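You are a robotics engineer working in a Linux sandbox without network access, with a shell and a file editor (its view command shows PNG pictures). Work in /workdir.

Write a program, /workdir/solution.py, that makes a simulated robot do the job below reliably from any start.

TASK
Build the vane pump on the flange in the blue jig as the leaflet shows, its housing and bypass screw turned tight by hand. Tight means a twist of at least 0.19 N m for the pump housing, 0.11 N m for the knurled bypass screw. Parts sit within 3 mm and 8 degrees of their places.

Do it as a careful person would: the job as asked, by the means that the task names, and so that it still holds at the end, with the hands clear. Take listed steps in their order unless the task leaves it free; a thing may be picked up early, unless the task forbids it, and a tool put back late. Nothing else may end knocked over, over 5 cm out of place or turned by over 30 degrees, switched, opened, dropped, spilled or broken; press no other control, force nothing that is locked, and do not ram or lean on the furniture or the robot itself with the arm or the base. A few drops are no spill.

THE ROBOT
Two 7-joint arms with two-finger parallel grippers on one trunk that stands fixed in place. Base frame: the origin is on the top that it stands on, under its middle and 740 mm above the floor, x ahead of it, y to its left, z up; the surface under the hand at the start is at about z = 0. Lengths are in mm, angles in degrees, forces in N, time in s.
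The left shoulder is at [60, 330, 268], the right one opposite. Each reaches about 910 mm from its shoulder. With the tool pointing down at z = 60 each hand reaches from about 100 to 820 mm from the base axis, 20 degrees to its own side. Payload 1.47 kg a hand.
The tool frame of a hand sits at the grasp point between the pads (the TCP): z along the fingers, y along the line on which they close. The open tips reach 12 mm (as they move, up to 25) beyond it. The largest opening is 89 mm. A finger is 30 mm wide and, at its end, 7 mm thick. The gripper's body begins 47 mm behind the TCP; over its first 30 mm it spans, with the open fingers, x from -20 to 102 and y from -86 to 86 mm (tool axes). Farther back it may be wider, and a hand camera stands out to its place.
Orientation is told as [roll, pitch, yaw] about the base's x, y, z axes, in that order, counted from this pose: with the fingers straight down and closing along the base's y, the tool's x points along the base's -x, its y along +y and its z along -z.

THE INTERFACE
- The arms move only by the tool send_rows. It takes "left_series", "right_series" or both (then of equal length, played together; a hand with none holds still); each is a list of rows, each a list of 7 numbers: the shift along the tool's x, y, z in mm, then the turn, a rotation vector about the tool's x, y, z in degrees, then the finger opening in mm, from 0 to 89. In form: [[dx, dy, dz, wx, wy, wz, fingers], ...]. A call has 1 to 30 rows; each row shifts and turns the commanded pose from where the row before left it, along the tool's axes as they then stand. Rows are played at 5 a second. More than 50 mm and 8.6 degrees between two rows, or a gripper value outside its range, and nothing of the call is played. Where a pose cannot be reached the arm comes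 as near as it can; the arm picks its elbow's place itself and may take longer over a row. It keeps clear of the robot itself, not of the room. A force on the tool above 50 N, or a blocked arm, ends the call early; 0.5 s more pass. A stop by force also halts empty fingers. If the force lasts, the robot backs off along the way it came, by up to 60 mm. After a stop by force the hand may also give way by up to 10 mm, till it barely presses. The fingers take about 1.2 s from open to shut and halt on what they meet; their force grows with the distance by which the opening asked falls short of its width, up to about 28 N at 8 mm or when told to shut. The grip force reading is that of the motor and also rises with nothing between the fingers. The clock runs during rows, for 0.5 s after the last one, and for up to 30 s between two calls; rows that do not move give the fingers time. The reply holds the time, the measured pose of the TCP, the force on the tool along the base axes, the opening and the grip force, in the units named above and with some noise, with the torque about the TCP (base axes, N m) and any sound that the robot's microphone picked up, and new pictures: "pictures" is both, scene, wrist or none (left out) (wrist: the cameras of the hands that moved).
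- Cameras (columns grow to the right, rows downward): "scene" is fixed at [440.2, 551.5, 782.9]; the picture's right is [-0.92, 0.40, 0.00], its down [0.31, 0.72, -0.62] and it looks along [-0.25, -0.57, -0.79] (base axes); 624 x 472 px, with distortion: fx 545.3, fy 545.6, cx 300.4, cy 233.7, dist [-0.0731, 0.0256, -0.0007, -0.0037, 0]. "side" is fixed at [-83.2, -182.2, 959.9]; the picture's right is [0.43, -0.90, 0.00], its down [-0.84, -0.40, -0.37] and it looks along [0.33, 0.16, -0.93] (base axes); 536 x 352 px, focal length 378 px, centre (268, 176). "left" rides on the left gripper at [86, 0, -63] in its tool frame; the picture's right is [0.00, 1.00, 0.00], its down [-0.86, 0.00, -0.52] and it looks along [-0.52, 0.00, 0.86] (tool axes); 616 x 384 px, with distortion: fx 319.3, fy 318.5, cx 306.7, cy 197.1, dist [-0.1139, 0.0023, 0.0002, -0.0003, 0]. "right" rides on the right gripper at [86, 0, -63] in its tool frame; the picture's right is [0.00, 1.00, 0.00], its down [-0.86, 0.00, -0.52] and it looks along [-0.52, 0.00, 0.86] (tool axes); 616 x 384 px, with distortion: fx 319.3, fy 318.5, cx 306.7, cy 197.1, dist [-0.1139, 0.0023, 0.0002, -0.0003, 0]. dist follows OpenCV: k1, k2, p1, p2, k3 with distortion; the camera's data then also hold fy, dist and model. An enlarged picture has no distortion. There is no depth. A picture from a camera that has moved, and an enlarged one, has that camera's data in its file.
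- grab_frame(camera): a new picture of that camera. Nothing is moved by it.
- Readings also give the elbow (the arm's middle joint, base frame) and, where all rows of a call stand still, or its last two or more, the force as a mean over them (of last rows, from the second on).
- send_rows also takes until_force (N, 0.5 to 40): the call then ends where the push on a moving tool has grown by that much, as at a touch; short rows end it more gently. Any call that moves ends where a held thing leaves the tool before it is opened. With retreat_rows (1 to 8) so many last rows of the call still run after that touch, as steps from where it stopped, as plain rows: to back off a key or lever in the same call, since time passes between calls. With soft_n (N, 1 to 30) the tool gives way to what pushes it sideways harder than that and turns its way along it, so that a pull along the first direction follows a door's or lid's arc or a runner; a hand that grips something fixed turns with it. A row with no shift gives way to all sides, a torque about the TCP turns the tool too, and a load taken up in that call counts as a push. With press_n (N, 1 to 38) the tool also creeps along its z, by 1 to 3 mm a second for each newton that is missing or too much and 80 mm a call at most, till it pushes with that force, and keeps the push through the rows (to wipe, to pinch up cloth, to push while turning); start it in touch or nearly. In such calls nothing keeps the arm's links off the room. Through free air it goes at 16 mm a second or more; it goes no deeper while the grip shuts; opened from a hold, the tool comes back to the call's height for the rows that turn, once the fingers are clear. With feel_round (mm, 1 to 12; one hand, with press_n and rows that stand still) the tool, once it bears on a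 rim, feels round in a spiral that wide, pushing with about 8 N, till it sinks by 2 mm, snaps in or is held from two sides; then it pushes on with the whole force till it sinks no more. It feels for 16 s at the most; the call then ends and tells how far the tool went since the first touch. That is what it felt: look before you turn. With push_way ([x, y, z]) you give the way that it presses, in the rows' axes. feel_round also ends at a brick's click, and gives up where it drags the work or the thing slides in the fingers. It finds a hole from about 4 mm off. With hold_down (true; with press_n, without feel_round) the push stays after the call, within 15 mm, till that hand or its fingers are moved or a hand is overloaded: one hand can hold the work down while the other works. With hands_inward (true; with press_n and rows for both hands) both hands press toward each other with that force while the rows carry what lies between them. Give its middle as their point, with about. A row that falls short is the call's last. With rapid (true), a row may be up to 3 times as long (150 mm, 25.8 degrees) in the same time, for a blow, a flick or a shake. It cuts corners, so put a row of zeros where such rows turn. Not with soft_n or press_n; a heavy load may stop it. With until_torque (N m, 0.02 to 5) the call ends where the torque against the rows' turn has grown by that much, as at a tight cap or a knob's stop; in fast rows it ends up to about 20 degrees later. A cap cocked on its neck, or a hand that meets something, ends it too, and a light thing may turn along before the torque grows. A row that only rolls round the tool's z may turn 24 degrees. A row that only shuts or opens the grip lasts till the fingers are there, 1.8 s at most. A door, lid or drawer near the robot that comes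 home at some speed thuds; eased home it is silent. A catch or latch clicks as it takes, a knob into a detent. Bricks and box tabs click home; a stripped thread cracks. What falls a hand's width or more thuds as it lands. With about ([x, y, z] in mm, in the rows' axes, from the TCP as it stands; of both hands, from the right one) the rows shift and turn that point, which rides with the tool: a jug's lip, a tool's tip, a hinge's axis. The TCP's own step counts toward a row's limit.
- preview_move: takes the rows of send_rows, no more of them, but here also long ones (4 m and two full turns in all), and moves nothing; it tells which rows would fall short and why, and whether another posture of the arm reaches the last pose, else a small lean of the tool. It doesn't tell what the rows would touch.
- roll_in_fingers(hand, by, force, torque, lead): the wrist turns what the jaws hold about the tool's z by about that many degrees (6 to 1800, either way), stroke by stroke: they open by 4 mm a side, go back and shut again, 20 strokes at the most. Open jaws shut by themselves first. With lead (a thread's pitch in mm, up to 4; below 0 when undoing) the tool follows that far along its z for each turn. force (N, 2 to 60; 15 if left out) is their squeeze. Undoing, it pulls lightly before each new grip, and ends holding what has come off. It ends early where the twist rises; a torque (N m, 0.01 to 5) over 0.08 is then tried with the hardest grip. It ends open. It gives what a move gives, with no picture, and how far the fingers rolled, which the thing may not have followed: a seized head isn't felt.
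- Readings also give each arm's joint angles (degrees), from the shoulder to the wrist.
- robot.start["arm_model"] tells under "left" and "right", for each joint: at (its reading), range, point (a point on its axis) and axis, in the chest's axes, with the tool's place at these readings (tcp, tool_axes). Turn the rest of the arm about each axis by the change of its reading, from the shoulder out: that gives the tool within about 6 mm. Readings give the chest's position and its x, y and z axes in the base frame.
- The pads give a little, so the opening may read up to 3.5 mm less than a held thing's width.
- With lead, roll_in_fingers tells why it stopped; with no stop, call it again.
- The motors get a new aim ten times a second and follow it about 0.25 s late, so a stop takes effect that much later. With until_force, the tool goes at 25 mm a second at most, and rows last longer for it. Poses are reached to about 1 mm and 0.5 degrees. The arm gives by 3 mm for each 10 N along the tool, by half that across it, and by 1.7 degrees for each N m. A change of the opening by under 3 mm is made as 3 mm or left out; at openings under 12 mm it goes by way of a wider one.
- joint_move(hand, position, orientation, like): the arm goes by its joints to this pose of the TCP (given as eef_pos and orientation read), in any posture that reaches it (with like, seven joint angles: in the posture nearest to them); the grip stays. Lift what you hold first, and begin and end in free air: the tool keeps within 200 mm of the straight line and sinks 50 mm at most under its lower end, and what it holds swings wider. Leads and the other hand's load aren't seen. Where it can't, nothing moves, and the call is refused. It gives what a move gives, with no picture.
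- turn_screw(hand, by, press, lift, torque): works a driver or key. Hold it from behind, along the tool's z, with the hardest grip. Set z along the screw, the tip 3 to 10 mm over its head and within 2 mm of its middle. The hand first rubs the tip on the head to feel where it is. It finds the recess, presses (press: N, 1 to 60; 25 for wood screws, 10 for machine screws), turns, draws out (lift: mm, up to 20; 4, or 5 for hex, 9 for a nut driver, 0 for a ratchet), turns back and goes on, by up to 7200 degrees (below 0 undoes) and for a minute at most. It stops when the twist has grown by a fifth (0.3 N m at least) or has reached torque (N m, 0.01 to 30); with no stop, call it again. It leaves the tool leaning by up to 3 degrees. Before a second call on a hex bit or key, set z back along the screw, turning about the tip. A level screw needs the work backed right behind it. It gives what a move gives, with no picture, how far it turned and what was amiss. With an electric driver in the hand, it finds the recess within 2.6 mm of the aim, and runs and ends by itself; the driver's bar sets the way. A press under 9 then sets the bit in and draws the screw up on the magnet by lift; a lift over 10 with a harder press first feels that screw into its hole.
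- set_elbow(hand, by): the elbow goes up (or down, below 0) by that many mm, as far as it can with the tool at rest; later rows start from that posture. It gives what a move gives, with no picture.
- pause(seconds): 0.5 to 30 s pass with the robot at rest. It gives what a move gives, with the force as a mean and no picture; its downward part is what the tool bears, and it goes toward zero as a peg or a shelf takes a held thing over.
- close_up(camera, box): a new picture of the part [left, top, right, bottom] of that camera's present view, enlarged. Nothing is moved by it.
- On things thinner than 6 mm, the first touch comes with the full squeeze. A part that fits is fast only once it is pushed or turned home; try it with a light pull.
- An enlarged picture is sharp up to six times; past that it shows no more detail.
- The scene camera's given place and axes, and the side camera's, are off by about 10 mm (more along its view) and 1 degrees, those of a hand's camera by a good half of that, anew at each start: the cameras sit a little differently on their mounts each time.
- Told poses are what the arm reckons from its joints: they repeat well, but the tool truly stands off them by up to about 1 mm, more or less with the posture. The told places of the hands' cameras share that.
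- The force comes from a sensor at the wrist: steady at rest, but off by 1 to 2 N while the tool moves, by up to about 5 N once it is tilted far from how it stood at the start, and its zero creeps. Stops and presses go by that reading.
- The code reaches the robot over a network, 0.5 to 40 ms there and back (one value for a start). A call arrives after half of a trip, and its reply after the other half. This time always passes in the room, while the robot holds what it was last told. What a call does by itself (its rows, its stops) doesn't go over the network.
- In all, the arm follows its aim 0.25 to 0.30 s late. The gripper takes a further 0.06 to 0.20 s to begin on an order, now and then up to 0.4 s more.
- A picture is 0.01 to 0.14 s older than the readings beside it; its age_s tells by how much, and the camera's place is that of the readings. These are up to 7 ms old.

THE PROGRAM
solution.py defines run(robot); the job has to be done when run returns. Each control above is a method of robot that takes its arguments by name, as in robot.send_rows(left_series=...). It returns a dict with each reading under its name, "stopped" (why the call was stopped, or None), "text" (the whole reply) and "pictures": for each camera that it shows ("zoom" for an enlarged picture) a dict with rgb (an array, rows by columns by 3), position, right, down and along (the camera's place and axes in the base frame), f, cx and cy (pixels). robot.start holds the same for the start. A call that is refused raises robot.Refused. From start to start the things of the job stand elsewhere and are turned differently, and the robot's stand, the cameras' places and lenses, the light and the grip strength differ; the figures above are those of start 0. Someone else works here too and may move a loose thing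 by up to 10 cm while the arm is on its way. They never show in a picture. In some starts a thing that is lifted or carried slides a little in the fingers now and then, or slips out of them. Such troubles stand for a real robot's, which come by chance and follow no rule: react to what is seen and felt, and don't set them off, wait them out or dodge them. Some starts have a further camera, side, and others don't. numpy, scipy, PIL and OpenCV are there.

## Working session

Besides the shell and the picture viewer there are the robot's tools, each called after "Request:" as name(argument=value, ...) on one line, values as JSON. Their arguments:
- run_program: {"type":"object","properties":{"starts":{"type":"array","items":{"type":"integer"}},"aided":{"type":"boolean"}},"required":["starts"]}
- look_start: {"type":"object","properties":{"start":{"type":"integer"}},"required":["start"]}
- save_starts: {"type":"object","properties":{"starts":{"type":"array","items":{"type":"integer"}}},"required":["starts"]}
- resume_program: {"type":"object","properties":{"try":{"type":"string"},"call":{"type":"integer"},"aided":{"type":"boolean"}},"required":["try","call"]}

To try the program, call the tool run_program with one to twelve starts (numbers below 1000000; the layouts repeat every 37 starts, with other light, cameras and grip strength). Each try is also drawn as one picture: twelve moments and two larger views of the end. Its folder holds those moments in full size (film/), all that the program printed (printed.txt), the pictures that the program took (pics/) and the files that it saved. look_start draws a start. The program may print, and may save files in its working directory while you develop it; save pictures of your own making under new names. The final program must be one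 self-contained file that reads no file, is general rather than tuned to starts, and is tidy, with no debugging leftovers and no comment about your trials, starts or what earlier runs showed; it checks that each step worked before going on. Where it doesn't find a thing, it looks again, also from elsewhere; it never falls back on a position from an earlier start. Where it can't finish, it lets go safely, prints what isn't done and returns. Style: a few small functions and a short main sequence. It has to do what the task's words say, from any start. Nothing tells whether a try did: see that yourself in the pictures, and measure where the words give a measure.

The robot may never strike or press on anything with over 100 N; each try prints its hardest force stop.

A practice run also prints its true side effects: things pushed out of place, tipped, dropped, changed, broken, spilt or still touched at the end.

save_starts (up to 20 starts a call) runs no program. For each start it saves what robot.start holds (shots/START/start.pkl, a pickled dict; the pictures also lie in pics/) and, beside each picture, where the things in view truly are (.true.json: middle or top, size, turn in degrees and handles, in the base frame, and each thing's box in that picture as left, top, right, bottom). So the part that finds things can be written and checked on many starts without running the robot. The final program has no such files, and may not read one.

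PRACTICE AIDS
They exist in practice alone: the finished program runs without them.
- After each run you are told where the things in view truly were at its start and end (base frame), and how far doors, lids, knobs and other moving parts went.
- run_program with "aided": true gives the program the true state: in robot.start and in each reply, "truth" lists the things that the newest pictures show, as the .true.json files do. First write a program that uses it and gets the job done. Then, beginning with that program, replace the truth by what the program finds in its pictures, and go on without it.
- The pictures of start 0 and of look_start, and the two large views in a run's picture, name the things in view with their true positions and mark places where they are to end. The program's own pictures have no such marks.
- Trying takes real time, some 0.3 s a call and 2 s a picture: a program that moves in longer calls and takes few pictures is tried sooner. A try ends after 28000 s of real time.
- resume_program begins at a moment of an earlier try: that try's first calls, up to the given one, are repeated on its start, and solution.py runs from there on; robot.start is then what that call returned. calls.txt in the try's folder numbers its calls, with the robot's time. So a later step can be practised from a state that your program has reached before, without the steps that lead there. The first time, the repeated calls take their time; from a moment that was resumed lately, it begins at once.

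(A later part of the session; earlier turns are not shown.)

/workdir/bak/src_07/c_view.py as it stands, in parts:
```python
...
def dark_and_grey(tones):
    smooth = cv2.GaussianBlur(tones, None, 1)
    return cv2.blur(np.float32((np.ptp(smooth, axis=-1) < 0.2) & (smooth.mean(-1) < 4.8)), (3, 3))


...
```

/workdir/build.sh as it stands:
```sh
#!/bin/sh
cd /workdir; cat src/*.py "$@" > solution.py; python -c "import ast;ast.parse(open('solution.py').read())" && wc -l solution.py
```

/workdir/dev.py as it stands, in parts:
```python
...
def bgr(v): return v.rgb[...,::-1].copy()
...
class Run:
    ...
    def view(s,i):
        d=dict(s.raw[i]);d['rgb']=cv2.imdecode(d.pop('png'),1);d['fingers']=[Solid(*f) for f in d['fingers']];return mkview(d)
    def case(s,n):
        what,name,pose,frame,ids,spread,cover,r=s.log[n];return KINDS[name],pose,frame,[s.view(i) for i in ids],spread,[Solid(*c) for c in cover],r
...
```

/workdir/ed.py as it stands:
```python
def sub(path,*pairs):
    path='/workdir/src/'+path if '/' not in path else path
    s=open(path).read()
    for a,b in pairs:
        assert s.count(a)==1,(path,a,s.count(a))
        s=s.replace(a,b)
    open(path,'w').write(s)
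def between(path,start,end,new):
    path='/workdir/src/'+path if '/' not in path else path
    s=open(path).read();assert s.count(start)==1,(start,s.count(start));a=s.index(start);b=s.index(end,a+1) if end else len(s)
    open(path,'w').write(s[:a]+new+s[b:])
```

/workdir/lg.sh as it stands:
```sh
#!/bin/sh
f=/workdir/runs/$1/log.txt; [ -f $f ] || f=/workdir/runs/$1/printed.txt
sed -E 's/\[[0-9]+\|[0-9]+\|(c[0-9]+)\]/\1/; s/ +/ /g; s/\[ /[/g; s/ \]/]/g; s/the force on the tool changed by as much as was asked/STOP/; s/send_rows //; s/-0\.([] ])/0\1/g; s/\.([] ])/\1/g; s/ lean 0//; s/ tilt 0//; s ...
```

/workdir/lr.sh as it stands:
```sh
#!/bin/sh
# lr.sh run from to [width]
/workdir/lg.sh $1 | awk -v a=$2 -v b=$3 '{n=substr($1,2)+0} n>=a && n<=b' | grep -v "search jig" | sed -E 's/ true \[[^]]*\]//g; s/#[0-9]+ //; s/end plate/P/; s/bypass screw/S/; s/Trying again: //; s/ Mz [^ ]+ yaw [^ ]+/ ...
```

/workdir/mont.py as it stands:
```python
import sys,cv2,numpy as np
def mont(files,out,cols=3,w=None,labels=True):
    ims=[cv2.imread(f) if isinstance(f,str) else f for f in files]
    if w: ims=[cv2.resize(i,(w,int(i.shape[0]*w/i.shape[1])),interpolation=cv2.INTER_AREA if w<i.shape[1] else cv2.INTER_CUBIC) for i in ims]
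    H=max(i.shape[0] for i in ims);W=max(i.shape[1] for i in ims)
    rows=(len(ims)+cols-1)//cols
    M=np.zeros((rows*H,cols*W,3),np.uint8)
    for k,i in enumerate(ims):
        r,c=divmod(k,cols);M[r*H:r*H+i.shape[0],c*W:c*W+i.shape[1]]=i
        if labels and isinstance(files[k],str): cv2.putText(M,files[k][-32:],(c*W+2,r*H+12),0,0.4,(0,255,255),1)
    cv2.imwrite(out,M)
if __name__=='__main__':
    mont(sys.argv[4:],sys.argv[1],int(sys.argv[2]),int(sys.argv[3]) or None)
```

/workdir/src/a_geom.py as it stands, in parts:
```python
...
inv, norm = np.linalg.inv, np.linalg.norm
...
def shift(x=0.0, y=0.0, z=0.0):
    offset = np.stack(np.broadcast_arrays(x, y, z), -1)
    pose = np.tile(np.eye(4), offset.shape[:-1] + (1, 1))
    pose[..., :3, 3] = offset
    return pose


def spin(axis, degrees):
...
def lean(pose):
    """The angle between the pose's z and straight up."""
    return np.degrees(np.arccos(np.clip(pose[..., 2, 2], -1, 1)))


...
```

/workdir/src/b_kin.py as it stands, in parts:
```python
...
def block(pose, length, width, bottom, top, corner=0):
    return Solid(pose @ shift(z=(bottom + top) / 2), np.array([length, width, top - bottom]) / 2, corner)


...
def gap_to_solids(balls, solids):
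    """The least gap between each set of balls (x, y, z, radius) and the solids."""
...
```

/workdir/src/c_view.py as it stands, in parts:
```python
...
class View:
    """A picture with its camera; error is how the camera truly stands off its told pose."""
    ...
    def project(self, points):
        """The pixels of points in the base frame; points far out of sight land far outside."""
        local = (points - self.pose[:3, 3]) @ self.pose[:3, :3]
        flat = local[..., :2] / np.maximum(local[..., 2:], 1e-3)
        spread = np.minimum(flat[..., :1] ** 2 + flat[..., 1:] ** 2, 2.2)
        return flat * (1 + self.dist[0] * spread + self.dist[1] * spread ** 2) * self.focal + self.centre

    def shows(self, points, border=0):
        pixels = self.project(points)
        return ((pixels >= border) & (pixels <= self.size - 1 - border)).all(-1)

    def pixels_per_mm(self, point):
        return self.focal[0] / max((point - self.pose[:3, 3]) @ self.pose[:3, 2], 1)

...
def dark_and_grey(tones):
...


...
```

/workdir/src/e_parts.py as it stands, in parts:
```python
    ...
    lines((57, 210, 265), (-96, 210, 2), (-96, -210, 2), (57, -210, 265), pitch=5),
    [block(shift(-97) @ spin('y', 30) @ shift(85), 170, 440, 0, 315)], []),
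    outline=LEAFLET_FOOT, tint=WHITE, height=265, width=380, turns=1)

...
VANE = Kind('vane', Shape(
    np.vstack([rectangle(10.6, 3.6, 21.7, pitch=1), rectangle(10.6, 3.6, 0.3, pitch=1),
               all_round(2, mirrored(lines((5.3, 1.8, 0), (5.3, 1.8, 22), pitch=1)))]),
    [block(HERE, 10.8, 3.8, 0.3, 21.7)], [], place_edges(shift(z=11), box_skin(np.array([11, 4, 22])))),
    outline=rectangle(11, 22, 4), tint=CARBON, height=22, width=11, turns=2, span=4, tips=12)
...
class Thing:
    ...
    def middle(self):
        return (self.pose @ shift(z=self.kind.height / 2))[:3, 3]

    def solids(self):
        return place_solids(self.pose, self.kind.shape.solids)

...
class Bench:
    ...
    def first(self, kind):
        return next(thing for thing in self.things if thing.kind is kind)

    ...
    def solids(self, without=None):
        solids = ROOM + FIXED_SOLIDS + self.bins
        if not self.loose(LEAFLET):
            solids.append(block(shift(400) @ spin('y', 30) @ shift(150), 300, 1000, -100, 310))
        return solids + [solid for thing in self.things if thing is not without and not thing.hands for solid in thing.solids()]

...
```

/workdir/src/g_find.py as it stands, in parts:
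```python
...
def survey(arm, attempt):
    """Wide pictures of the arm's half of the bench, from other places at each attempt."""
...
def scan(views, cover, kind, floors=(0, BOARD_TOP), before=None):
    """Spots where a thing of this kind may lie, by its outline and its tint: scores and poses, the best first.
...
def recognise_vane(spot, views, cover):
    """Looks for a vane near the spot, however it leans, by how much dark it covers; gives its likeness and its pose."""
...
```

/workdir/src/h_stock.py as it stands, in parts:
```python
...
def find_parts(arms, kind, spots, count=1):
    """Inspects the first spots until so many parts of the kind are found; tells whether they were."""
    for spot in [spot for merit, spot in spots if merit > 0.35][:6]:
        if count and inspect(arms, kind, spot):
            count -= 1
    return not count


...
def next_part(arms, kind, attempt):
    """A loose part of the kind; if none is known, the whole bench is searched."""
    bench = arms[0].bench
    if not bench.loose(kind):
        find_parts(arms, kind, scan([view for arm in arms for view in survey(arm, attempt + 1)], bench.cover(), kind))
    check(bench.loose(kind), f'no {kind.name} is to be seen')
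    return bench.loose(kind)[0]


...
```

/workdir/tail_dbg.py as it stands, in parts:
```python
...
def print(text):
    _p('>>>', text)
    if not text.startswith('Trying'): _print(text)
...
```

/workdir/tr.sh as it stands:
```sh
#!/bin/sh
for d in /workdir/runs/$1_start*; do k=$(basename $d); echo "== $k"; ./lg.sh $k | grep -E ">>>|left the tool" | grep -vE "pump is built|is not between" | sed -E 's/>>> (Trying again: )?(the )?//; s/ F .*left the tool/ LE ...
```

```bash
cd /workdir && python - <<'EOF'
from ed import *
sub('src/c_view.py',("""    smooth = cv2.GaussianBlur(tones, None, 1)
    return cv2.blur(np.float32((np.ptp(smooth, axis=-1) < 0.2) & (smooth.mean(-1) < 4.8)), (3, 3))
""","""    \"\"\"Where the picture may show carbon, which takes on some green from the mat on its darker faces.\"\"\"
    red, green, blue = cv2.split(cv2.GaussianBlur(tones, None, 1))
    return cv2.blur(np.float32((abs(blue - green) < 0.13) & (2 * green - red < 4.87) | (green < 3.95)), (3, 3))
"""))
EOF
grep -n "def dark_and_grey" -A5 src/c_view.py; python -c "
import cv2
im=cv2.imread('runs/033_start16/film/11_1939s.png');print(im.shape)
im=cv2.imread('runs/033_start16/film.png');print(im.shape)"
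cat > t29.py <<'EOF'
from dev import *
R=Run('033_start16');P=np.array([519,-84,11.]);ims=[]
for i,d in enumerate(R.raw):
    if d['call']>200:
        v=View.__new__(View);v.__dict__.update(d);v.dist=(0,0) if v.dist is None else v.dist
        if v.shows(P,30):
            v=R.view(i);x,y=v.project(P).astype(int);print(i,d['call'],v.pixels_per_mm(P).round(2),end='; ')
            ims.append(cv2.resize(bgr(v)[y-30:y+30,x-30:x+30],(200,200),interpolation=cv2.INTER_CUBIC))
mont(ims[:10],'pics/m48.png',cols=5)
EOF
python t29.py
```

```text
55:def dark_and_grey(tones):
56-    """Where the picture may show carbon, which takes on some green from the mat on its darker faces."""
57-    red, green, blue = cv2.split(cv2.GaussianBlur(tones, None, 1))
58-    return cv2.blur(np.float32((abs(blue - green) < 0.13) & (2 * green - red < 4.87) | (green < 3.95)), (3, 3))
59-
60-
(400, 640, 3)
(1000, 1280, 3)
58 202 0.86; 62 212 0.85; 65 218 0.83; 72 254 0.83; 73 256 0.72; 86 290 0.85; 90 300 0.85; 93 306 0.82; 118 388 0.85; 133 424 0.86; 137 434 0.85; 140 440 0.87; 153 487 0.85; 157 498 0.85; 160 505 0.86; 173 566 0.86; 177 575 0.85; 178 577 0.74; 191 628 0.85; 195 639 0.85; 215 719 0.85; 228 759 0.86; 229 761 0.73; 232 768 0.85; 268 858 0.85; 272 868 0.85; 275 874 0.85; 288 917 0.86; 289 920 0.75; 292 928 0.85; 293 931 0.82; 295 935 0.88; 
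```

View /workdir/pics/m48.png

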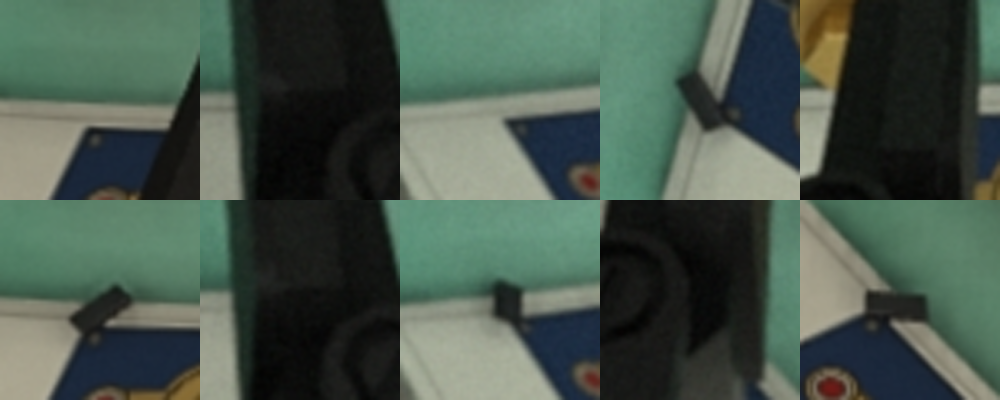

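```bash
cd /workdir && ./lr.sh 033_start13 240 345 150; cat t19.py; sed -n 1,130p src/b_kin.py | grep -n "ROOM\|FIXED_SOLIDS\|COLUMNS\|def block\|def drum" 
```

```text
c240 >>> DROP vane [336 29 153]
c242 >>> the vane is not between the fingers
c246 recognise vane 2 [317 43 10] 0.00 [295 29 5] lean 112 err [4 40 -59] yaw 65
c250 scan vane 2 1.16@362,67 0.68@346,-130 0.61@243,43 0.60@336,-154
c257 recognise vane 2 [361 67 0] 0.63 [359 69 2] lean 86 err [-0 2 0] yaw 1 tilt 90
c257 GRIP vane left slant 0 yaw 75
c261 UF3 [362 80 27] F [-0 0 1] w 0 STOP 
c262 >>> no hand could grip the vane where it lay
c267 recognise vane 2 [359 69 0] 0.59 [363 82 2] lean 86 err [-1 2 0] tilt 90
c267 GRIP vane left slant 0 yaw 60
c271 UF3 [369 92 28] F [-0 0 1] w 0 STOP 
c272 >>> no hand could grip the vane where it lay
c277 recognise vane 2 [363 82 0] 0.60 [374 93 2] lean 86 err [-0 2 0] tilt 90
c277 GRIP vane left slant 90 yaw -56
c281 search vane 0.61 [-0 -0 0 0 0 0] [374 93 2] lean 86 err [-0 2 0] tilt 90
c294 search vane 0.46 [1 0 0 0 0 2] [331 99 182] lean 40 err [0 0 2] yaw 2 tilt 37
c304 search rotor 0.77 [0 0 0 0 0 0] [300 -20 64] err [0 0 0]
c307 UF12 [315 -36 101] F [0 -0 0] w 3 None 
c311 search rotor 0.75 [0 -0 0 0 0 0] [300 -21 64] err [0 0 0]
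c312 GRIP vane right slant 0 yaw 174
c315 search vane 0.51 [0 -1 0 0 0 -2] [181 -253 19] err [-0 -2 0] yaw -2
c320 refused joint_move  [392 20 296] [-50 34 177] [90 -28 -34 148 70 -7 -36]
c321 refused joint_move  [392 20 296] [-50 34 177] [90 -28 -34 148 70 -7 -36]
c325 search rotor 0.73 [-0 -0 0 0 0 0] [300 -21 64] err [0 -0 0]
c328 UF12 [315 -6 102] F [0 -0 0] w 3 None 
c332 search rotor 0.71 [0 -0 0 0 0 -0] [300 -21 64] err [0 -0 0] yaw -1
c333 GRIP vane right slant 0 yaw 174
c334 refused joint_move  [185 -292 145] [0 0 174] [72 -43 -32 163 155 -58 -112]
c335 refused joint_move  [185 -292 145] [0 0 174] [72 -43 -32 163 155 -58 -112]
c336 refused joint_move  [185 -292 145] [0 0 174] [72 -43 -32 163 155 -58 -112]
c337 refused joint_move  [185 -292 145] [0 0 174] [72 -43 -32 163 155 -58 -112]
c338 refused joint_move  [185 -292 145] [0 0 174] [72 -43 -32 163 155 -58 -112]
c340 refused joint_move  [185 -292 145] [0 0 174] [72 -43 -32 163 155 -58 -112]
c341 refused joint_move  [185 -292 145] [0 0 174] [72 -43 -32 163 155 -58 -112]
c341 >>> the right arm has no free way
from dev import *
for run in sorted(glob.glob('runs/02[457]*/save.pkl')+glob.glob('runs/03*/save.pkl')):
    R=Run(run.split('/')[1]);first=[n for n,l in enumerate(R.log) if l[0]=='search' and tuple(l[5])==(6,6,0,0,0,8)]
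    if not first: continue
    K,pose,_,_,_,cover,_=R.case(first[0]);before=(R.case(0)[3],cover+Thing(K,pose).solids());k=0
    for n,l in enumerate(R.log):
        if n>first[0] and l[0]=='scan' and k<4:
            K,_,_,V,a,cover,r=R.case(n);k+=1
            T=[np.array(t['centre']) for v in V for t in v.truth if t['name'].endswith(K.name) and gap_to_solids(np.array([[*t['centre'],0.]]),cover)>0]
            f=lambda S:' '.join(f'{m:.2f}'+'*'*any(norm(p[:2,3]-t[:2])<K.width*.5+10 for t in T) for m,p in S[:6])
            print(run[5:16],n,K.name,len(V),T[0] if T else '-','|',f(r),'|',f(scan(V,cover,K,before=before)),flush=True)
22:def block(pose, length, width, bottom, top, corner=0):
26:def drum(pose, radius, bottom, top):
37:ROOM = [block(HERE, 4000, 4000, -100, 0), block(shift(1250), 1000, 4000, 0, 2000)]
38:FIXED_SOLIDS = [drum(HERE, 52, 0, 60), drum(HERE, 40, 0, 100), block(shift(-15), 195, 64, 80, 115),
42:COLUMNS = [drum(shift(60, y), 50, 0, 320) for y in (330, -330)]
```

```bash
cd /workdir && python - <<'EOF'
from ed import *
sub('src/e_parts.py',("""    [block(shift(-97) @ spin('y', 30) @ shift(85), 170, 440, 0, 315)], []),
""","""    [block(shift(-97) @ spin('y', 30) @ shift(85) @ spin('z', 90), 440, 170, *part) for part in ((0, 40), (40, 315))], []),
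"""))
sub('src/h_stock.py',("""        find_parts(arms, kind, scan([view for arm in arms for view in survey(arm, attempt + 1)], bench.cover(), kind))
""","""        views = [view for arm in arms for view in survey(arm, attempt + 1)]
        find_parts(arms, kind, scan(views, bench.cover(), kind, before=bench.first_sight if attempt % 2 else None))
"""))
EOF
cat > t30.py <<'EOF'
from dev import *
def fix(cover):
    out=[]
    for s in cover:
        if abs(s.half[1]-220)<1 and s.half[2]>150:
            base=s.pose@shift(z=-s.half[2]);out.append(block(base@spin('z',90),440,170,40,315))
        else: out.append(s)
    return out
for run in sys.argv[1:]:
    R=Run(run);first=[n for n,l in enumerate(R.log) if l[0]=='search' and tuple(l[5])==(6,6,0,0,0,8)]
    K,pose,_,_,_,cover,_=R.case(first[0]);before=(R.case(0)[3],fix(cover)+Thing(K,pose).solids());k=0
    for n,l in enumerate(R.log):
        if n>first[0] and l[0]=='scan' and l[1]=='vane' and len(l[4]) and k<7:
            K,_,_,V,a,cover,r=R.case(n);k+=1;cover=fix(cover)
            T=[np.array(t['centre']) for v in V for t in v.truth if t['name'].endswith(K.name) and gap_to_solids(np.array([[*t['centre'],0.]]),cover)>0]
            f=lambda S:' '.join(f'{m:.2f}'+'*'*any(norm(p[:2,3]-t[:2])<K.width*.5+10 for t in T) for m,p in S[:6])
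            print(run,n,len(V),T[0] if T else '-','|',f(scan(V,cover,K)),'|',f(scan(V,cover,K,before=before)),flush=True)
EOF
timeout 500 python t30.py 033_start16 032_start16
```

```text
033_start16 47 8 [379. 125.   2.] | 0.90* 0.65 0.64 0.64 0.61 0.61 | 1.17* 0.66 0.66 0.64 0.63 0.63
033_start16 52 2 [519. -84.  11.] | 0.75 0.72* 0.68 0.66 0.63 0.61 | 0.94* 0.90 0.59 0.55 0.52 0.51
033_start16 59 8 [519. -84.  11.] | 0.70 0.64 0.64 0.63 0.62 0.61 | 0.88 0.68* 0.65 0.64 0.64 0.62
033_start16 72 8 [519. -84.  11.] | 0.76 0.66 0.65 0.65 0.65 0.64 | 0.82 0.78 0.73 0.71 0.71 0.61
033_start16 79 8 [519. -84.  11.] | 0.77 0.77 0.72* 0.62 0.62 0.59 | 0.94* 0.71 0.71 0.64 0.63 0.63
033_start16 86 8 [519. -84.  11.] | 0.73 0.71 0.68* 0.67 0.61 0.61 | 0.88* 0.82 0.73 0.68 0.64 0.64
033_start16 93 8 [519. -84.  11.] | 0.83 0.73 0.69 0.66 0.65 0.65 | 0.82 0.82 0.75* 0.67 0.67 0.66
032_start16 49 2 [398.  13.   2.] | 0.81* 0.63 0.59 0.58 0.57 0.57 | 1.05* 0.64 0.57 0.57 0.55 0.54
032_start16 54 2 [502.  28.   2.] | 1.16* 0.63 0.61 0.57 0.56 0.55 | 1.51* 0.58 0.53 0.50 0.45 0.41
032_start16 61 8 [502.  28.   2.] | 0.94* 0.63 0.63 0.62 0.61 0.61 | 1.23* 0.70 0.64 0.61 0.59 0.56
032_start16 74 8 [502.  28.   2.] | 1.10* 0.82 0.68 0.66 0.64 0.64 | 1.43* 0.81 0.75 0.74 0.68 0.67
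032_start16 81 8 [502.  28.   2.] | 0.97* 0.65 0.60 0.60 0.59 0.58 | 1.26* 0.69 0.67 0.64 0.63 0.62
032_start16 88 8 [502.  28.   2.] | 0.98* 0.69 0.64 0.61 0.61 0.60 | 1.27* 0.80 0.71 0.66 0.64 0.63
032_start16 95 8 [502.  28.   2.] | 1.01* 0.76 0.73 0.70 0.61 0.61 | 1.32* 0.71 0.68 0.62 0.61 0.60
```

```bash
cd /workdir && cat > t12.py <<'EOF'
from dev import *
for run in sorted(sum([glob.glob(f'runs/{a}*/save.pkl') for a in sys.argv[1:]],[])):
    R=Run(run.split('/')[1]);out=[];nf=0
    for n,l in enumerate(R.log):
        if l[0]=='recognise' and l[1]=='vane' and len(l[4]):
            T=[t for i in l[4] for t in R.raw[i]['truth'] if t['name'].endswith('vane') and norm((t['centre']-l[2][:3,3])[:2])<22]
            nf+=not T
            if not T and nf>8: continue
            K,spot,_,V,_,cover,r=R.case(n);s,p=recognise_vane(spot,V,cover);m=Thing(VANE,p).middle()
            if T: out.append(f"#{n}:{r[0]:.2f}>{s:.2f} e{min(norm(m-t['centre']) for t in T):.1f} l{min(lean(p),180-lean(p)):.0f}/{T[0].get('tilt')}")
            elif s>.2: out.append(f'F#{n}:{s:.2f}')
    if out: print(run[5:16],*out,flush=True)
EOF
timeout 560 python t12.py 033 032 027
```

```text
027_start1/ #45:0.62>0.55 e0.7 l3/0 #49:0.61>0.48 e1.6 l3/0 #53:0.66>0.55 e1.4 l2/0 #57:0.60>0.49 e0.9 l2/0 #66:0.59>0.47 e1.1 l0/0 #73:0.56>0.50 e1.6 l53/52
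027_start10 #43:0.63>0.45 e0.7 l2/0 #52:0.60>0.44 e1.1 l2/0 #56:0.71>0.63 e0.7 l24/24 #65:0.59>0.58 e1.0 l50/50 #74:0.59>0.48 e0.7 l1/0 #78:0.51>0.47 e1.1 l47/48 #82:0.52>0.50 e1.1 l52/50
027_start12 #48:0.66>0.51 e1.4 l3/0 #52:0.68>0.52 e0.9 l16/15 #61:0.57>0.45 e0.9 l5/0
027_start4/ #70:0.60>0.49 e1.0 l6/11 #77:0.67>0.60 e0.5 l87/90 F#85:0.25 #86:0.57>0.40 e2.2 l89/90 #87:0.58>0.51 e1.2 l88/90 #91:0.59>0.51 e0.5 l89/90
032_start13 #51:0.54>0.58 e1.0 l89/90 #53:0.58>0.55 e1.7 l89/90 #58:0.49>0.53 e0.6 l88/90 #60:0.50>0.50 e1.1 l88/90 #61:0.53>0.49 e1.1 l87/90 #62:0.54>0.52 e1.1 l88/90 #64:0.53>0.51 e1.6 l87/90 #65:0.38>0.18 e4.1 l66/90
032_start16 #48:0.17>0.21 e17.0 l58/0 #50:0.48>0.62 e1.6 l88/90 F#57:0.33 F#58:0.27 F#60:0.28
032_start2/ #50:0.39>0.55 e2.3 l86/90 #51:0.58>0.58 e2.6 l86/90 #52:0.62>0.54 e2.3 l89/90 #53:0.56>0.52 e2.3 l88/90 #54:0.41>0.56 e2.8 l86/90 #55:0.44>0.60 e2.3 l87/90 #56:0.53>0.54 e2.6 l86/90 #57:0.59>0.54 e2.3 l87/90
032_start21 #54:0.57>0.51 e1.3 l53/55 #58:0.47>0.50 e1.2 l87/90 #69:0.65>0.66 e1.1 l87/90 #75:0.50>0.47 e1.0 l21/20
032_start28 #47:0.75>0.76 e1.5 l90/90 #51:0.62>0.66 e1.5 l88/90 #52:0.62>0.61 e1.4 l86/90 #53:0.54>0.61 e0.9 l88/90 #54:0.55>0.55 e1.2 l89/90 #55:0.56>0.58 e1.1 l88/90 #56:0.61>0.63 e1.0 l87/90 #57:0.55>0.62 e1.1 l87/90
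033_start13 #49:0.46>0.48 e1.2 l88/90 #53:0.63>0.64 e2.4 l87/90 #54:0.59>0.61 e3.1 l86/90 #55:0.60>0.58 e2.4 l86/90 #63:0.35>0.35 e1.3 l2/0
033_start16 #48:0.68>0.65 e2.2 l87/90 F#54:0.29
033_start2/ #50:0.00>0.65 e1.1 l0/0 #52:0.00>0.66 e1.1 l1/0 F#55:0.58 #59:0.00>0.64 e0.9 l1/0 #71:0.34>0.64 e0.8 l90/90 #73:0.15>0.60 e28.7 l86/0 #78:0.32>0.51 e1.5 l87/90 #79:0.14>0.51 e29.5 l89/0 #86:0.24>0.61 e0.9 l90/90 #93:0.27>0.55 e1.1 l86/90 #102:0.26>0.57 e0.8 l90/90
033_start28 #37:0.57>0.59 e1.3 l46/47 #39:0.46>0.40 e1.7 l44/47 #52:0.66>0.66 e2.0 l88/90
```

```bash
cd /workdir && ./build.sh tail_dbg.py && cp -r src bak/src_08
```

```text
1633 solution.py
```

Request:
run_program(starts=[14,15,17,19,20,22,23,24], aided=true)

```text
start 14: the program ran to its end; ended at 2475 s after 983 calls; force stops 0; side effects: none; picture: runs/034_start14/film.png
truly, at the start (base frame, mm): carbon end plate middle [401.0, 235.0, 11.0], turned 75.0 degrees; slotted rotor middle [178.0, 106.0, 11.0], turned 140.0 degrees; cam ring middle [239.0, 292.0, 16.0], turned -21.0 degrees; carbon vane middle [239.0, -127.0, 19.0], turned -17.0 degrees; carbon vane middle [228.0, -165.0, 19.0], turned -17.0 degrees; carbon vane middle [216.0, -204.0, 19.0], turned -17.0 degrees; carbon vane middle [205.0, -242.0, 19.0], turned -17.0 degrees; carbon end plate middle [412.0, -3.0, 5.0], turned -24.0 degrees; pump housing middle [414.0, -136.0, 38.0], turned 166.0 degrees; knurled bypass screw middle [356.0, -249.0, 20.0], turned -175.0 degrees; kitting board middle [273.0, -200.0, 12.0], turned -107.0 degrees; leaflet middle [598.0, 119.0, 133.0], turned -91.0 degrees; kitting board middle [345.0, 323.0, 4.0], turned -74.0 degrees
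truly, at the end (base frame, mm): carbon end plate middle [300.0, 80.0, 80.0], turned -90.0 degrees; slotted rotor middle [300.0, 79.0, 64.0], turned -45.0 degrees; cam ring middle [300.0, 80.0, 64.0], turned -90.0 degrees; carbon end plate middle [300.0, 80.0, 49.0], turned -90.0 degrees; pump housing middle [300.0, 80.0, 68.0], turned -84.0 degrees; knurled bypass screw middle [356.0, -250.0, 20.0], turned -174.0 degrees
Stopped, as the bypass screw could not be fitted. Not done: bypass screw.

start 15: the program ran to its end; ended at 884 s after 444 calls; force stops 0; side effects: none; picture: runs/034_start15/film.png
truly, at the start (base frame, mm): carbon end plate middle [108.0, 11.0, 5.0], turned -60.0 degrees; slotted rotor middle [334.0, -44.0, 11.0], turned -14.0 degrees; cam ring middle [192.0, 379.0, 11.0], turned 144.0 degrees; carbon vane middle [184.0, -193.0, 19.0], turned 10.0 degrees; carbon vane middle [191.0, -232.0, 19.0], turned 10.0 degrees; carbon vane middle [197.0, -271.0, 19.0], turned 10.0 degrees; carbon vane middle [204.0, -311.0, 19.0], turned 10.0 degrees; carbon end plate middle [270.0, 111.0, 13.0], turned -160.0 degrees; pump housing middle [297.0, -165.0, 42.0], turned 56.0 degrees; knurled bypass screw middle [195.0, -411.0, 12.0], turned -45.0 degrees; leaflet middle [568.0, -92.0, 133.0], turned -88.0 degrees; kitting board middle [246.0, -243.0, 12.0], turned -80.0 degrees; brass elbow middle [541.0, -526.0, 12.0], turned -83.0 degrees; brass elbow middle [590.0, -526.0, 12.0], turned 167.0 degrees; brass elbow middle [541.0, -575.0, 12.0], turned 178.0 degrees
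truly, at the end (base frame, mm): carbon end plate middle [250.0, -20.0, 80.0], turned -90.0 degrees; slotted rotor middle [250.0, -20.0, 64.0], turned 45.0 degrees; cam ring middle [250.0, -20.0, 64.0], turned 90.0 degrees; carbon end plate middle [250.0, -20.0, 49.0], turned -90.0 degrees; pump housing middle [250.0, -20.0, 68.0], turned 95.0 degrees; knurled bypass screw middle [250.0, -92.0, 33.0], turned -148.0 degrees
The pump is built.

start 17: the program ran to its end; ended at 889 s after 431 calls; force stops 0; side effects: none; picture: runs/034_start17/film.png
truly, at the start (base frame, mm): carbon end plate middle [222.0, 287.0, 13.0], turned -165.0 degrees; slotted rotor middle [153.0, -49.0, 11.0], turned 97.0 degrees; cam ring middle [103.0, 189.0, 11.0], turned 73.0 degrees; carbon vane middle [275.0, -251.0, 19.0], turned 16.0 degrees; carbon vane middle [286.0, -289.0, 19.0], turned 16.0 degrees; carbon vane middle [296.0, -328.0, 19.0], turned 16.0 degrees; carbon vane middle [307.0, -366.0, 19.0], turned 16.0 degrees; carbon end plate middle [434.0, 11.0, 5.0], turned 75.0 degrees; pump housing middle [409.0, -194.0, 40.0], turned 74.0 degrees; knurled bypass screw middle [470.0, -369.0, 12.0], turned -15.0 degrees; brass elbow middle [591.0, -525.0, 12.0], turned -83.0 degrees; kitting board middle [342.0, -294.0, 12.0], turned -74.0 degrees; brass elbow middle [591.0, -575.0, 12.0], turned 178.0 degrees; brass elbow middle [640.0, -526.0, 12.0], turned 167.0 degrees; parts bin middle [640.0, -550.0, 30.0], turned -90.0 degrees; brass elbow middle [640.0, -574.0, 12.0], turned 47.0 degrees
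truly, at the end (base frame, mm): carbon end plate middle [300.0, -20.0, 49.0], turned 90.0 degrees; slotted rotor middle [300.0, -20.0, 64.0], turned -135.0 degrees; cam ring middle [300.0, -20.0, 64.0], turned 90.0 degrees; carbon vane middle [291.0, -30.0, 64.0], turned -134.0 degrees; carbon vane middle [310.0, -30.0, 64.0], turned 136.0 degrees; carbon vane middle [311.0, -10.0, 64.0], turned 44.0 degrees; carbon vane middle [291.0, -11.0, 64.0], turned 135.0 degrees; carbon end plate middle [300.0, -20.0, 80.0], turned 90.0 degrees; pump housing middle [300.0, -20.0, 68.0], turned -22.0 degrees; knurled bypass screw middle [300.0, -92.0, 33.0], turned -159.0 degrees
The pump is built.

start 19: the program ran to its end; ended at 1194 s after 513 calls; force stops 1, the hardest at 50 N; side effects: none; picture: runs/034_start19/film.png
truly, at the start (base frame, mm): carbon end plate middle [403.0, 505.0, 13.0], turned 50.0 degrees; slotted rotor middle [400.0, 77.0, 11.0], turned 168.0 degrees; cam ring middle [299.0, 321.0, 19.0], turned 2.0 degrees; carbon vane middle [164.0, -93.0, 19.0], turned 22.0 degrees; carbon vane middle [178.0, -130.0, 19.0], turned 22.0 degrees; carbon vane middle [193.0, -167.0, 19.0], turned 22.0 degrees; carbon vane middle [208.0, -204.0, 19.0], turned 22.0 degrees; carbon end plate middle [414.0, 156.0, 5.0], turned -162.0 degrees; pump housing middle [315.0, -18.0, 39.0], turned 160.0 degrees; knurled bypass screw middle [321.0, -147.0, 20.0], turned 50.0 degrees; kitting board middle [331.0, 416.0, 4.0], turned -86.0 degrees; leaflet middle [595.0, 232.0, 133.0], turned -99.0 degrees
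truly, at the end (base frame, mm): carbon end plate middle [300.0, 180.0, 80.0], turned -90.0 degrees; slotted rotor middle [300.0, 180.0, 64.0], turned -138.0 degrees; cam ring middle [300.0, 180.0, 64.0], turned 90.0 degrees; carbon end plate middle [300.0, 180.0, 49.0], turned -90.0 degrees; pump housing middle [300.0, 180.0, 68.0], turned 150.0 degrees; knurled bypass screw middle [300.0, 108.0, 33.0], turned 175.0 degrees
The pump is built.

start 20: the program ran to its end; ended at 904 s after 437 calls; force stops 0; side effects: none; picture: runs/034_start20/film.png
truly, at the start (base frame, mm): carbon end plate middle [440.0, 345.0, 5.0], turned -173.0 degrees; slotted rotor middle [403.0, 33.0, 11.0], turned 115.0 degrees; cam ring middle [162.0, 145.0, 11.0], turned -26.0 degrees; carbon vane middle [128.0, -78.0, 19.0], turned -2.0 degrees; carbon vane middle [126.0, -118.0, 19.0], turned -2.0 degrees; carbon vane middle [124.0, -158.0, 19.0], turned -2.0 degrees; carbon vane middle [123.0, -198.0, 19.0], turned -2.0 degrees; carbon end plate middle [166.0, 463.0, 5.0], turned 76.0 degrees; pump housing middle [254.0, -128.0, 42.0], turned 13.0 degrees; knurled bypass screw middle [385.0, -278.0, 12.0], turned -92.0 degrees; leaflet middle [554.0, 26.0, 133.0], turned -87.0 degrees; kitting board middle [290.0, 300.0, 4.0], turned -90.0 degrees; kitting board middle [178.0, -140.0, 12.0], turned -92.0 degrees; brass elbow middle [591.0, -426.0, 12.0], turned -83.0 degrees; brass elbow middle [640.0, -426.0, 12.0], turned 167.0 degrees; brass elbow middle [591.0, -475.0, 12.0], turned 178.0 degrees
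truly, at the end (base frame, mm): carbon end plate middle [300.0, 79.0, 49.0], turned 90.0 degrees; slotted rotor middle [300.0, 80.0, 64.0], turned 44.0 degrees; cam ring middle [300.0, 80.0, 64.0], turned 90.0 degrees; carbon vane middle [291.0, 71.0, 64.0], turned 44.0 degrees; carbon vane middle [310.0, 71.0, 64.0], turned 136.0 degrees; carbon vane middle [310.0, 90.0, 64.0], turned -135.0 degrees; carbon vane middle [291.0, 91.0, 64.0], turned -46.0 degrees; carbon end plate middle [300.0, 79.0, 80.0], turned -90.0 degrees; pump housing middle [300.0, 80.0, 68.0], turned -87.0 degrees; knurled bypass screw middle [300.0, 8.0, 33.0], turned 71.0 degrees
The pump is built.

start 22: the program ran to its end; ended at 1845 s after 893 calls; force stops 0; side effects: none; picture: runs/034_start22/film.png
truly, at the start (base frame, mm): carbon end plate middle [349.0, 269.0, 9.0], turned 51.0 degrees; slotted rotor middle [138.0, 38.0, 11.0], turned 169.0 degrees; cam ring middle [202.0, 519.0, 11.0], turned -103.0 degrees; carbon vane middle [113.0, -99.0, 19.0], turned 26.0 degrees; carbon vane middle [148.0, -171.0, 19.0], turned 26.0 degrees; carbon vane middle [166.0, -207.0, 19.0], turned 26.0 degrees; carbon end plate middle [93.0, 132.0, 5.0], turned 49.0 degrees; pump housing middle [278.0, -73.0, 41.0], turned 36.0 degrees; knurled bypass screw middle [202.0, -157.0, 20.0], turned -159.0 degrees; kitting board middle [226.0, 317.0, 4.0], turned -87.0 degrees; kitting board middle [187.0, -129.0, 12.0], turned -64.0 degrees; leaflet middle [561.0, 124.0, 133.0], turned -97.0 degrees
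truly, at the end (base frame, mm): carbon end plate middle [250.0, 130.0, 49.0], turned -90.0 degrees; slotted rotor middle [251.0, 130.0, 64.0], turned 135.0 degrees; cam ring middle [250.0, 130.0, 64.0], turned 90.0 degrees; carbon end plate middle [249.0, 130.0, 80.0], turned -90.0 degrees; pump housing middle [250.0, 130.0, 68.0], turned 162.0 degrees; knurled bypass screw middle [-30.0, 290.0, 12.0], turned -19.0 degrees
Stopped, as the bypass screw could not be fitted. Not done: bypass screw.

start 23: the program ran to its end; ended at 2643 s after 975 calls; force stops 0; side effects: none; picture: runs/034_start23/film.png
truly, at the start (base frame, mm): carbon end plate middle [172.0, 130.0, 5.0], turned 107.0 degrees; slotted rotor middle [92.0, 109.0, 11.0], turned -118.0 degrees; cam ring middle [397.0, 401.0, 11.0], turned 119.0 degrees; carbon vane middle [128.0, -75.0, 19.0], turned 2.0 degrees; carbon vane middle [130.0, -115.0, 19.0], turned 2.0 degrees; carbon vane middle [131.0, -155.0, 19.0], turned 2.0 degrees; carbon vane middle [132.0, -195.0, 19.0], turned 2.0 degrees; carbon end plate middle [372.0, 283.0, 13.0], turned -124.0 degrees; pump housing middle [274.0, -112.0, 42.0], turned -34.0 degrees; knurled bypass screw middle [212.0, -272.0, 12.0], turned 52.0 degrees; leaflet middle [545.0, 3.0, 133.0], turned -98.0 degrees; kitting board middle [183.0, -134.0, 12.0], turned -88.0 degrees; kitting board middle [262.0, 324.0, 4.0], turned -70.0 degrees
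truly, at the end (base frame, mm): carbon end plate middle [300.0, 79.0, 80.0], turned -90.0 degrees; slotted rotor middle [300.0, 80.0, 64.0], turned -136.0 degrees; cam ring middle [300.0, 79.0, 64.0], turned -90.0 degrees; carbon end plate middle [300.0, 80.0, 49.0], turned -90.0 degrees; pump housing middle [300.0, 80.0, 68.0], turned 102.0 degrees; knurled bypass screw middle [280.0, -320.0, 15.0], turned 11.0 degrees
Stopped, as the bypass screw could not be fitted. Not done: bypass screw.

start 24: the program ran to its end; ended at 897 s after 451 calls; force stops 0; side effects: none; picture: runs/034_start24/film.png
truly, at the start (base frame, mm): carbon end plate middle [470.0, 225.0, 5.0], turned 84.0 degrees; slotted rotor middle [358.0, 342.0, 11.0], turned -31.0 degrees; cam ring middle [136.0, 191.0, 11.0], turned 92.0 degrees; carbon vane middle [216.0, -190.0, 19.0], turned -3.0 degrees; carbon vane middle [214.0, -230.0, 19.0], turned -3.0 degrees; carbon vane middle [212.0, -270.0, 19.0], turned -3.0 degrees; carbon vane middle [210.0, -310.0, 19.0], turned -3.0 degrees; carbon end plate middle [177.0, -70.0, 5.0], turned -121.0 degrees; pump housing middle [350.0, -246.0, 42.0], turned -108.0 degrees; knurled bypass screw middle [202.0, -418.0, 12.0], turned 33.0 degrees; kitting board middle [266.0, -253.0, 12.0], turned -93.0 degrees; leaflet middle [539.0, -118.0, 133.0], turned -90.0 degrees; kitting board middle [290.0, 200.0, 4.0], turned -90.0 degrees; brass elbow middle [591.0, -526.0, 12.0], turned -83.0 degrees
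truly, at the end (base frame, mm): carbon end plate middle [300.0, -20.0, 80.0], turned 90.0 degrees; slotted rotor middle [300.0, -20.0, 64.0], turned -135.0 degrees; cam ring middle [300.0, -20.0, 64.0], turned 90.0 degrees; carbon vane middle [291.0, -30.0, 64.0], turned -134.0 degrees; carbon vane middle [310.0, -30.0, 64.0], turned -44.0 degrees; carbon vane middle [309.0, -11.0, 64.0], turned 46.0 degrees; carbon vane middle [291.0, -11.0, 64.0], turned -44.0 degrees; carbon end plate middle [300.0, -20.0, 49.0], turned -90.0 degrees; pump housing middle [300.0, -20.0, 68.0], turned 95.0 degrees; knurled bypass screw middle [300.0, -92.0, 33.0], turned 173.0 degrees
The pump is built.
```

```bash
cd /workdir && ./tr.sh 034 14 | cut -c1-700
```

```text
== 034_start14
c411 no bypass screw is to be seen;c464 no bypass screw is to be seen;c558 no bypass screw is to be seen;c599 no bypass screw is to be seen;c657 no bypass screw is to be seen;c707 no bypass screw is to be seen;c778 no bypass screw is to be seen;c827 no bypass screw is to be seen;c884 no bypass screw is to be seen;c930 no bypass screw is to be seen;c931 Stopped, as the bypass screw could not be fitted Not done: bypass screw.;
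== 034_start15
c130 left hand was held up;
== 034_start17

== 034_start19
c111 right arm has no free way;
== 034_start20

== 034_start22
c94 [350.4 270.8 114.4] LEFT ;c206 [141.2 -174.6 128.5] LEFT ;c214 right arm cannot reach [145 -189 44];c219 right arm cannot reach [145 -188 45];c224 right arm cannot reach [145 -188 45];c285 [93.9 132 126.1] LEFT ;c403 {'feel_round': 3} [262 36.5 53.2] LEFT ;c496 left arm has no free way;c520 left hand was held up;c558 left hand was held up;c589 left hand was held up;c605 left hand was held up;c635 left hand was held up;c660 left hand was held up;
== 034_start23
c106 [93.4 110.1 118.9] LEFT ;c241 [172.7 130.9 124.7] LEFT ;c352 joint_move [262.7 -280.2 138.8] LEFT ;c479 no bypass screw is to be seen;c551 no bypass screw is to be seen;c608 no bypass screw is to be seen;c673 no bypass screw is to be seen;c714 no bypass screw is to be seen;c772 no bypass screw is to be seen;c827 no bypass screw is to be seen;c905 no bypass screw is to be seen;c959 no bypass screw is to be seen;c960 Stopped, as the bypass screw could not be fitted Not done: bypass screw.;
== 034_start24
```

```bash
cd /workdir && grep "bypass screw" runs/034_start14/log.txt | sed -E 's/ true \[[^]]*\]//; s/bypass screw/S/; s/^\[[0-9]+\|[0-9]+\|//; s/\.[0-9]([] ])/\1/g; s/  +/ /g' | awk 'NR<9 || /35[0-9] -2[45]|scan/' | head -24 | cut -c1-140; echo; grep "bypass screw" runs/034_start23/log.txt | sed -E 's/ true \[[^]]*\]//; s/bypass screw/S/; s/^\[[0-9]+\|[0-9]+\|//; s/\.[0-9]([] ])/\1/g; s/  +/ /g' | awk 'NR<9 || /2[78][0-9] -3[12]|scan/' | head -20 | cut -c1-140
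```

```text
c65] #17 scan S 8 0.76@507,325 0.71@506,-83 0.65@510,122 0.61@-110,-257
c70] #18 recognise S 2 [507. 325. 12.] 0.12 [505. 312 30. ] lean 38 err [149. 561 10. ] yaw -7 tilt 90
c77] #19 recognise S 2 [505 -83. 12. ] 0.13 [508 -65 13] lean 90 err [152 183 -6] yaw -3 tilt 90
c85] #20 recognise S 2 [510. 122 18. ] 0.10 [506 108 33] lean 10 err [150 357 13] yaw 0 tilt 90
c92] #21 recognise S 2 [-109 -257. 0. ] 0.15 [-127 -256 11] lean 90 err [-483 -7 -8] yaw 3 tilt 90
c108] #22 recognise S 2 [-115 -96 0. ] 0.12 [-130 -103. 15. ] lean 71 err [-486 146. -5. ] yaw 10 tilt 90
c132] #23 recognise S 2 [ 433 -734. 0. ] 0.09 [ 420 -737 21] lean 24 err [ 64 -488 1] yaw -8 tilt 90
c384] #68 scan S 8 0.77@506,-82 0.65@512,116 0.63@435,-786 0.63@357,-228
c432] #75 scan S 8 0.61@460,-662 0.60@465,-684 0.56@486,-652 0.44@483,-576
c517] #82 scan S 8 0.66@322,-560 0.61@508,122 0.59@-123,-84 0.57@513,-77
c577] #89 scan S 8 0.63@513,-578 0.60@591,-578 0.55@492,-578 0.55@705,-407
c621] #96 scan S 8 0.82@508,325 0.62@508,-78 0.60@-102,-566 0.58@-112,-422
c683] #103 scan S 8 0.64@540,-566 0.60@524,-580 0.58@492,-572 0.58@450,-569
c728] #110 scan S 8 0.67@-111,-440 0.65@514,320 0.59@506,-83 0.56@-114,370
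c805] #117 scan S 8 0.73@546,-752 0.64@549,-782 0.60@692,-740 0.57@658,-767
c848] #124 scan S 8 0.74@510,325 0.63@470,-558 0.61@470,-708 0.60@-116,-242
c905] #131 scan S 8 0.59@531,-690 0.51@494,-572 0.47@532,-566 0.46@470,-574

c67] #15 scan S 8 0.63@224,-280 0.61@-111,24 0.60@273,-166 0.58@100,-230
c76] #16 recognise S 2 [ 223 -279 0. ] 0.49 [ 212 -272 11] lean 90 err [ 0 -0 -0] yaw -1 tilt 90
c342] GRIP S right slant 40 yaw -39
c346] #65 search S 0.50 [-1 -0 0. -0. 0. 0] [ 210 -272 11] lean 90 err [-1 -0 -0] yaw -0 tilt 90
c353] >>> Trying again: the S is not between the fingers
c358] #66 recognise S 2 [ 253 -268 0. ] 0.02 [ 268 -265 34] lean 37 err [-11 54 19] yaw -9 tilt 180
c362] #67 scan S 2 0.98@282,-322 0.56@375,-545 0.52@358,-36 0.47@282,-64
c366] #68 recognise S 2 [ 282. -321 0. ] 0.14 [ 288 -324 16] lean 8 err [ 8 -4 1] yaw -1 tilt 180
c407] #74 scan S 8 0.90@279,-324 0.51@114,-554 0.46@-114,648 0.44@429,-197
c411] #75 recognise S 2 [ 279. -324 0. ] 0.14 [ 286 -327 13] lean 0 err [ 6 -7 -1] yaw 14 tilt 180
c455] #81 scan S 8 0.85@278,-324 0.67@444,-576 0.54@444,-598 0.43@448,-654
c459] #82 recognise S 2 [ 277 -324 0. ] 0.15 [ 287 -324 12] lean 0 err [ 7 -4 -2] yaw 3 tilt 180
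c503] #88 scan S 8 0.68@279,-326 0.61@108,-227 0.55@-123,174 0.54@226,-214
c507] #89 recognise S 2 [ 279. -326. 0.] 0.14 [ 289 -327. 19] lean 8 err [ 9 -7. 4] yaw -1 tilt 180
c570] #95 scan S 8 0.87@278,-320 0.60@706,-497 0.51@704,-408 0.47@736,-532
c574] #96 recognise S 2 [ 277 -320. 0. ] 0.13 [ 285. -321. 6] lean 5 err [ 5. -1. -8] yaw -7 tilt 180
c633] #102 scan S 8 0.68@282,-317 0.59@110,-228 0.57@430,-185 0.57@488,218
c637] #103 recognise S 2 [ 282. -317. 0.] 0.14 [ 289 -325 19] lean 8 err [ 9 -5 4] yaw 10 tilt 180
c699] #109 scan S 8 1.05@279,-326 0.47@730,-539 0.43@591,720 0.41@504,118
c735] #116 scan S 8 0.72@280,-318 0.63@110,-227 0.61@702,-412 0.58@-105,376
```

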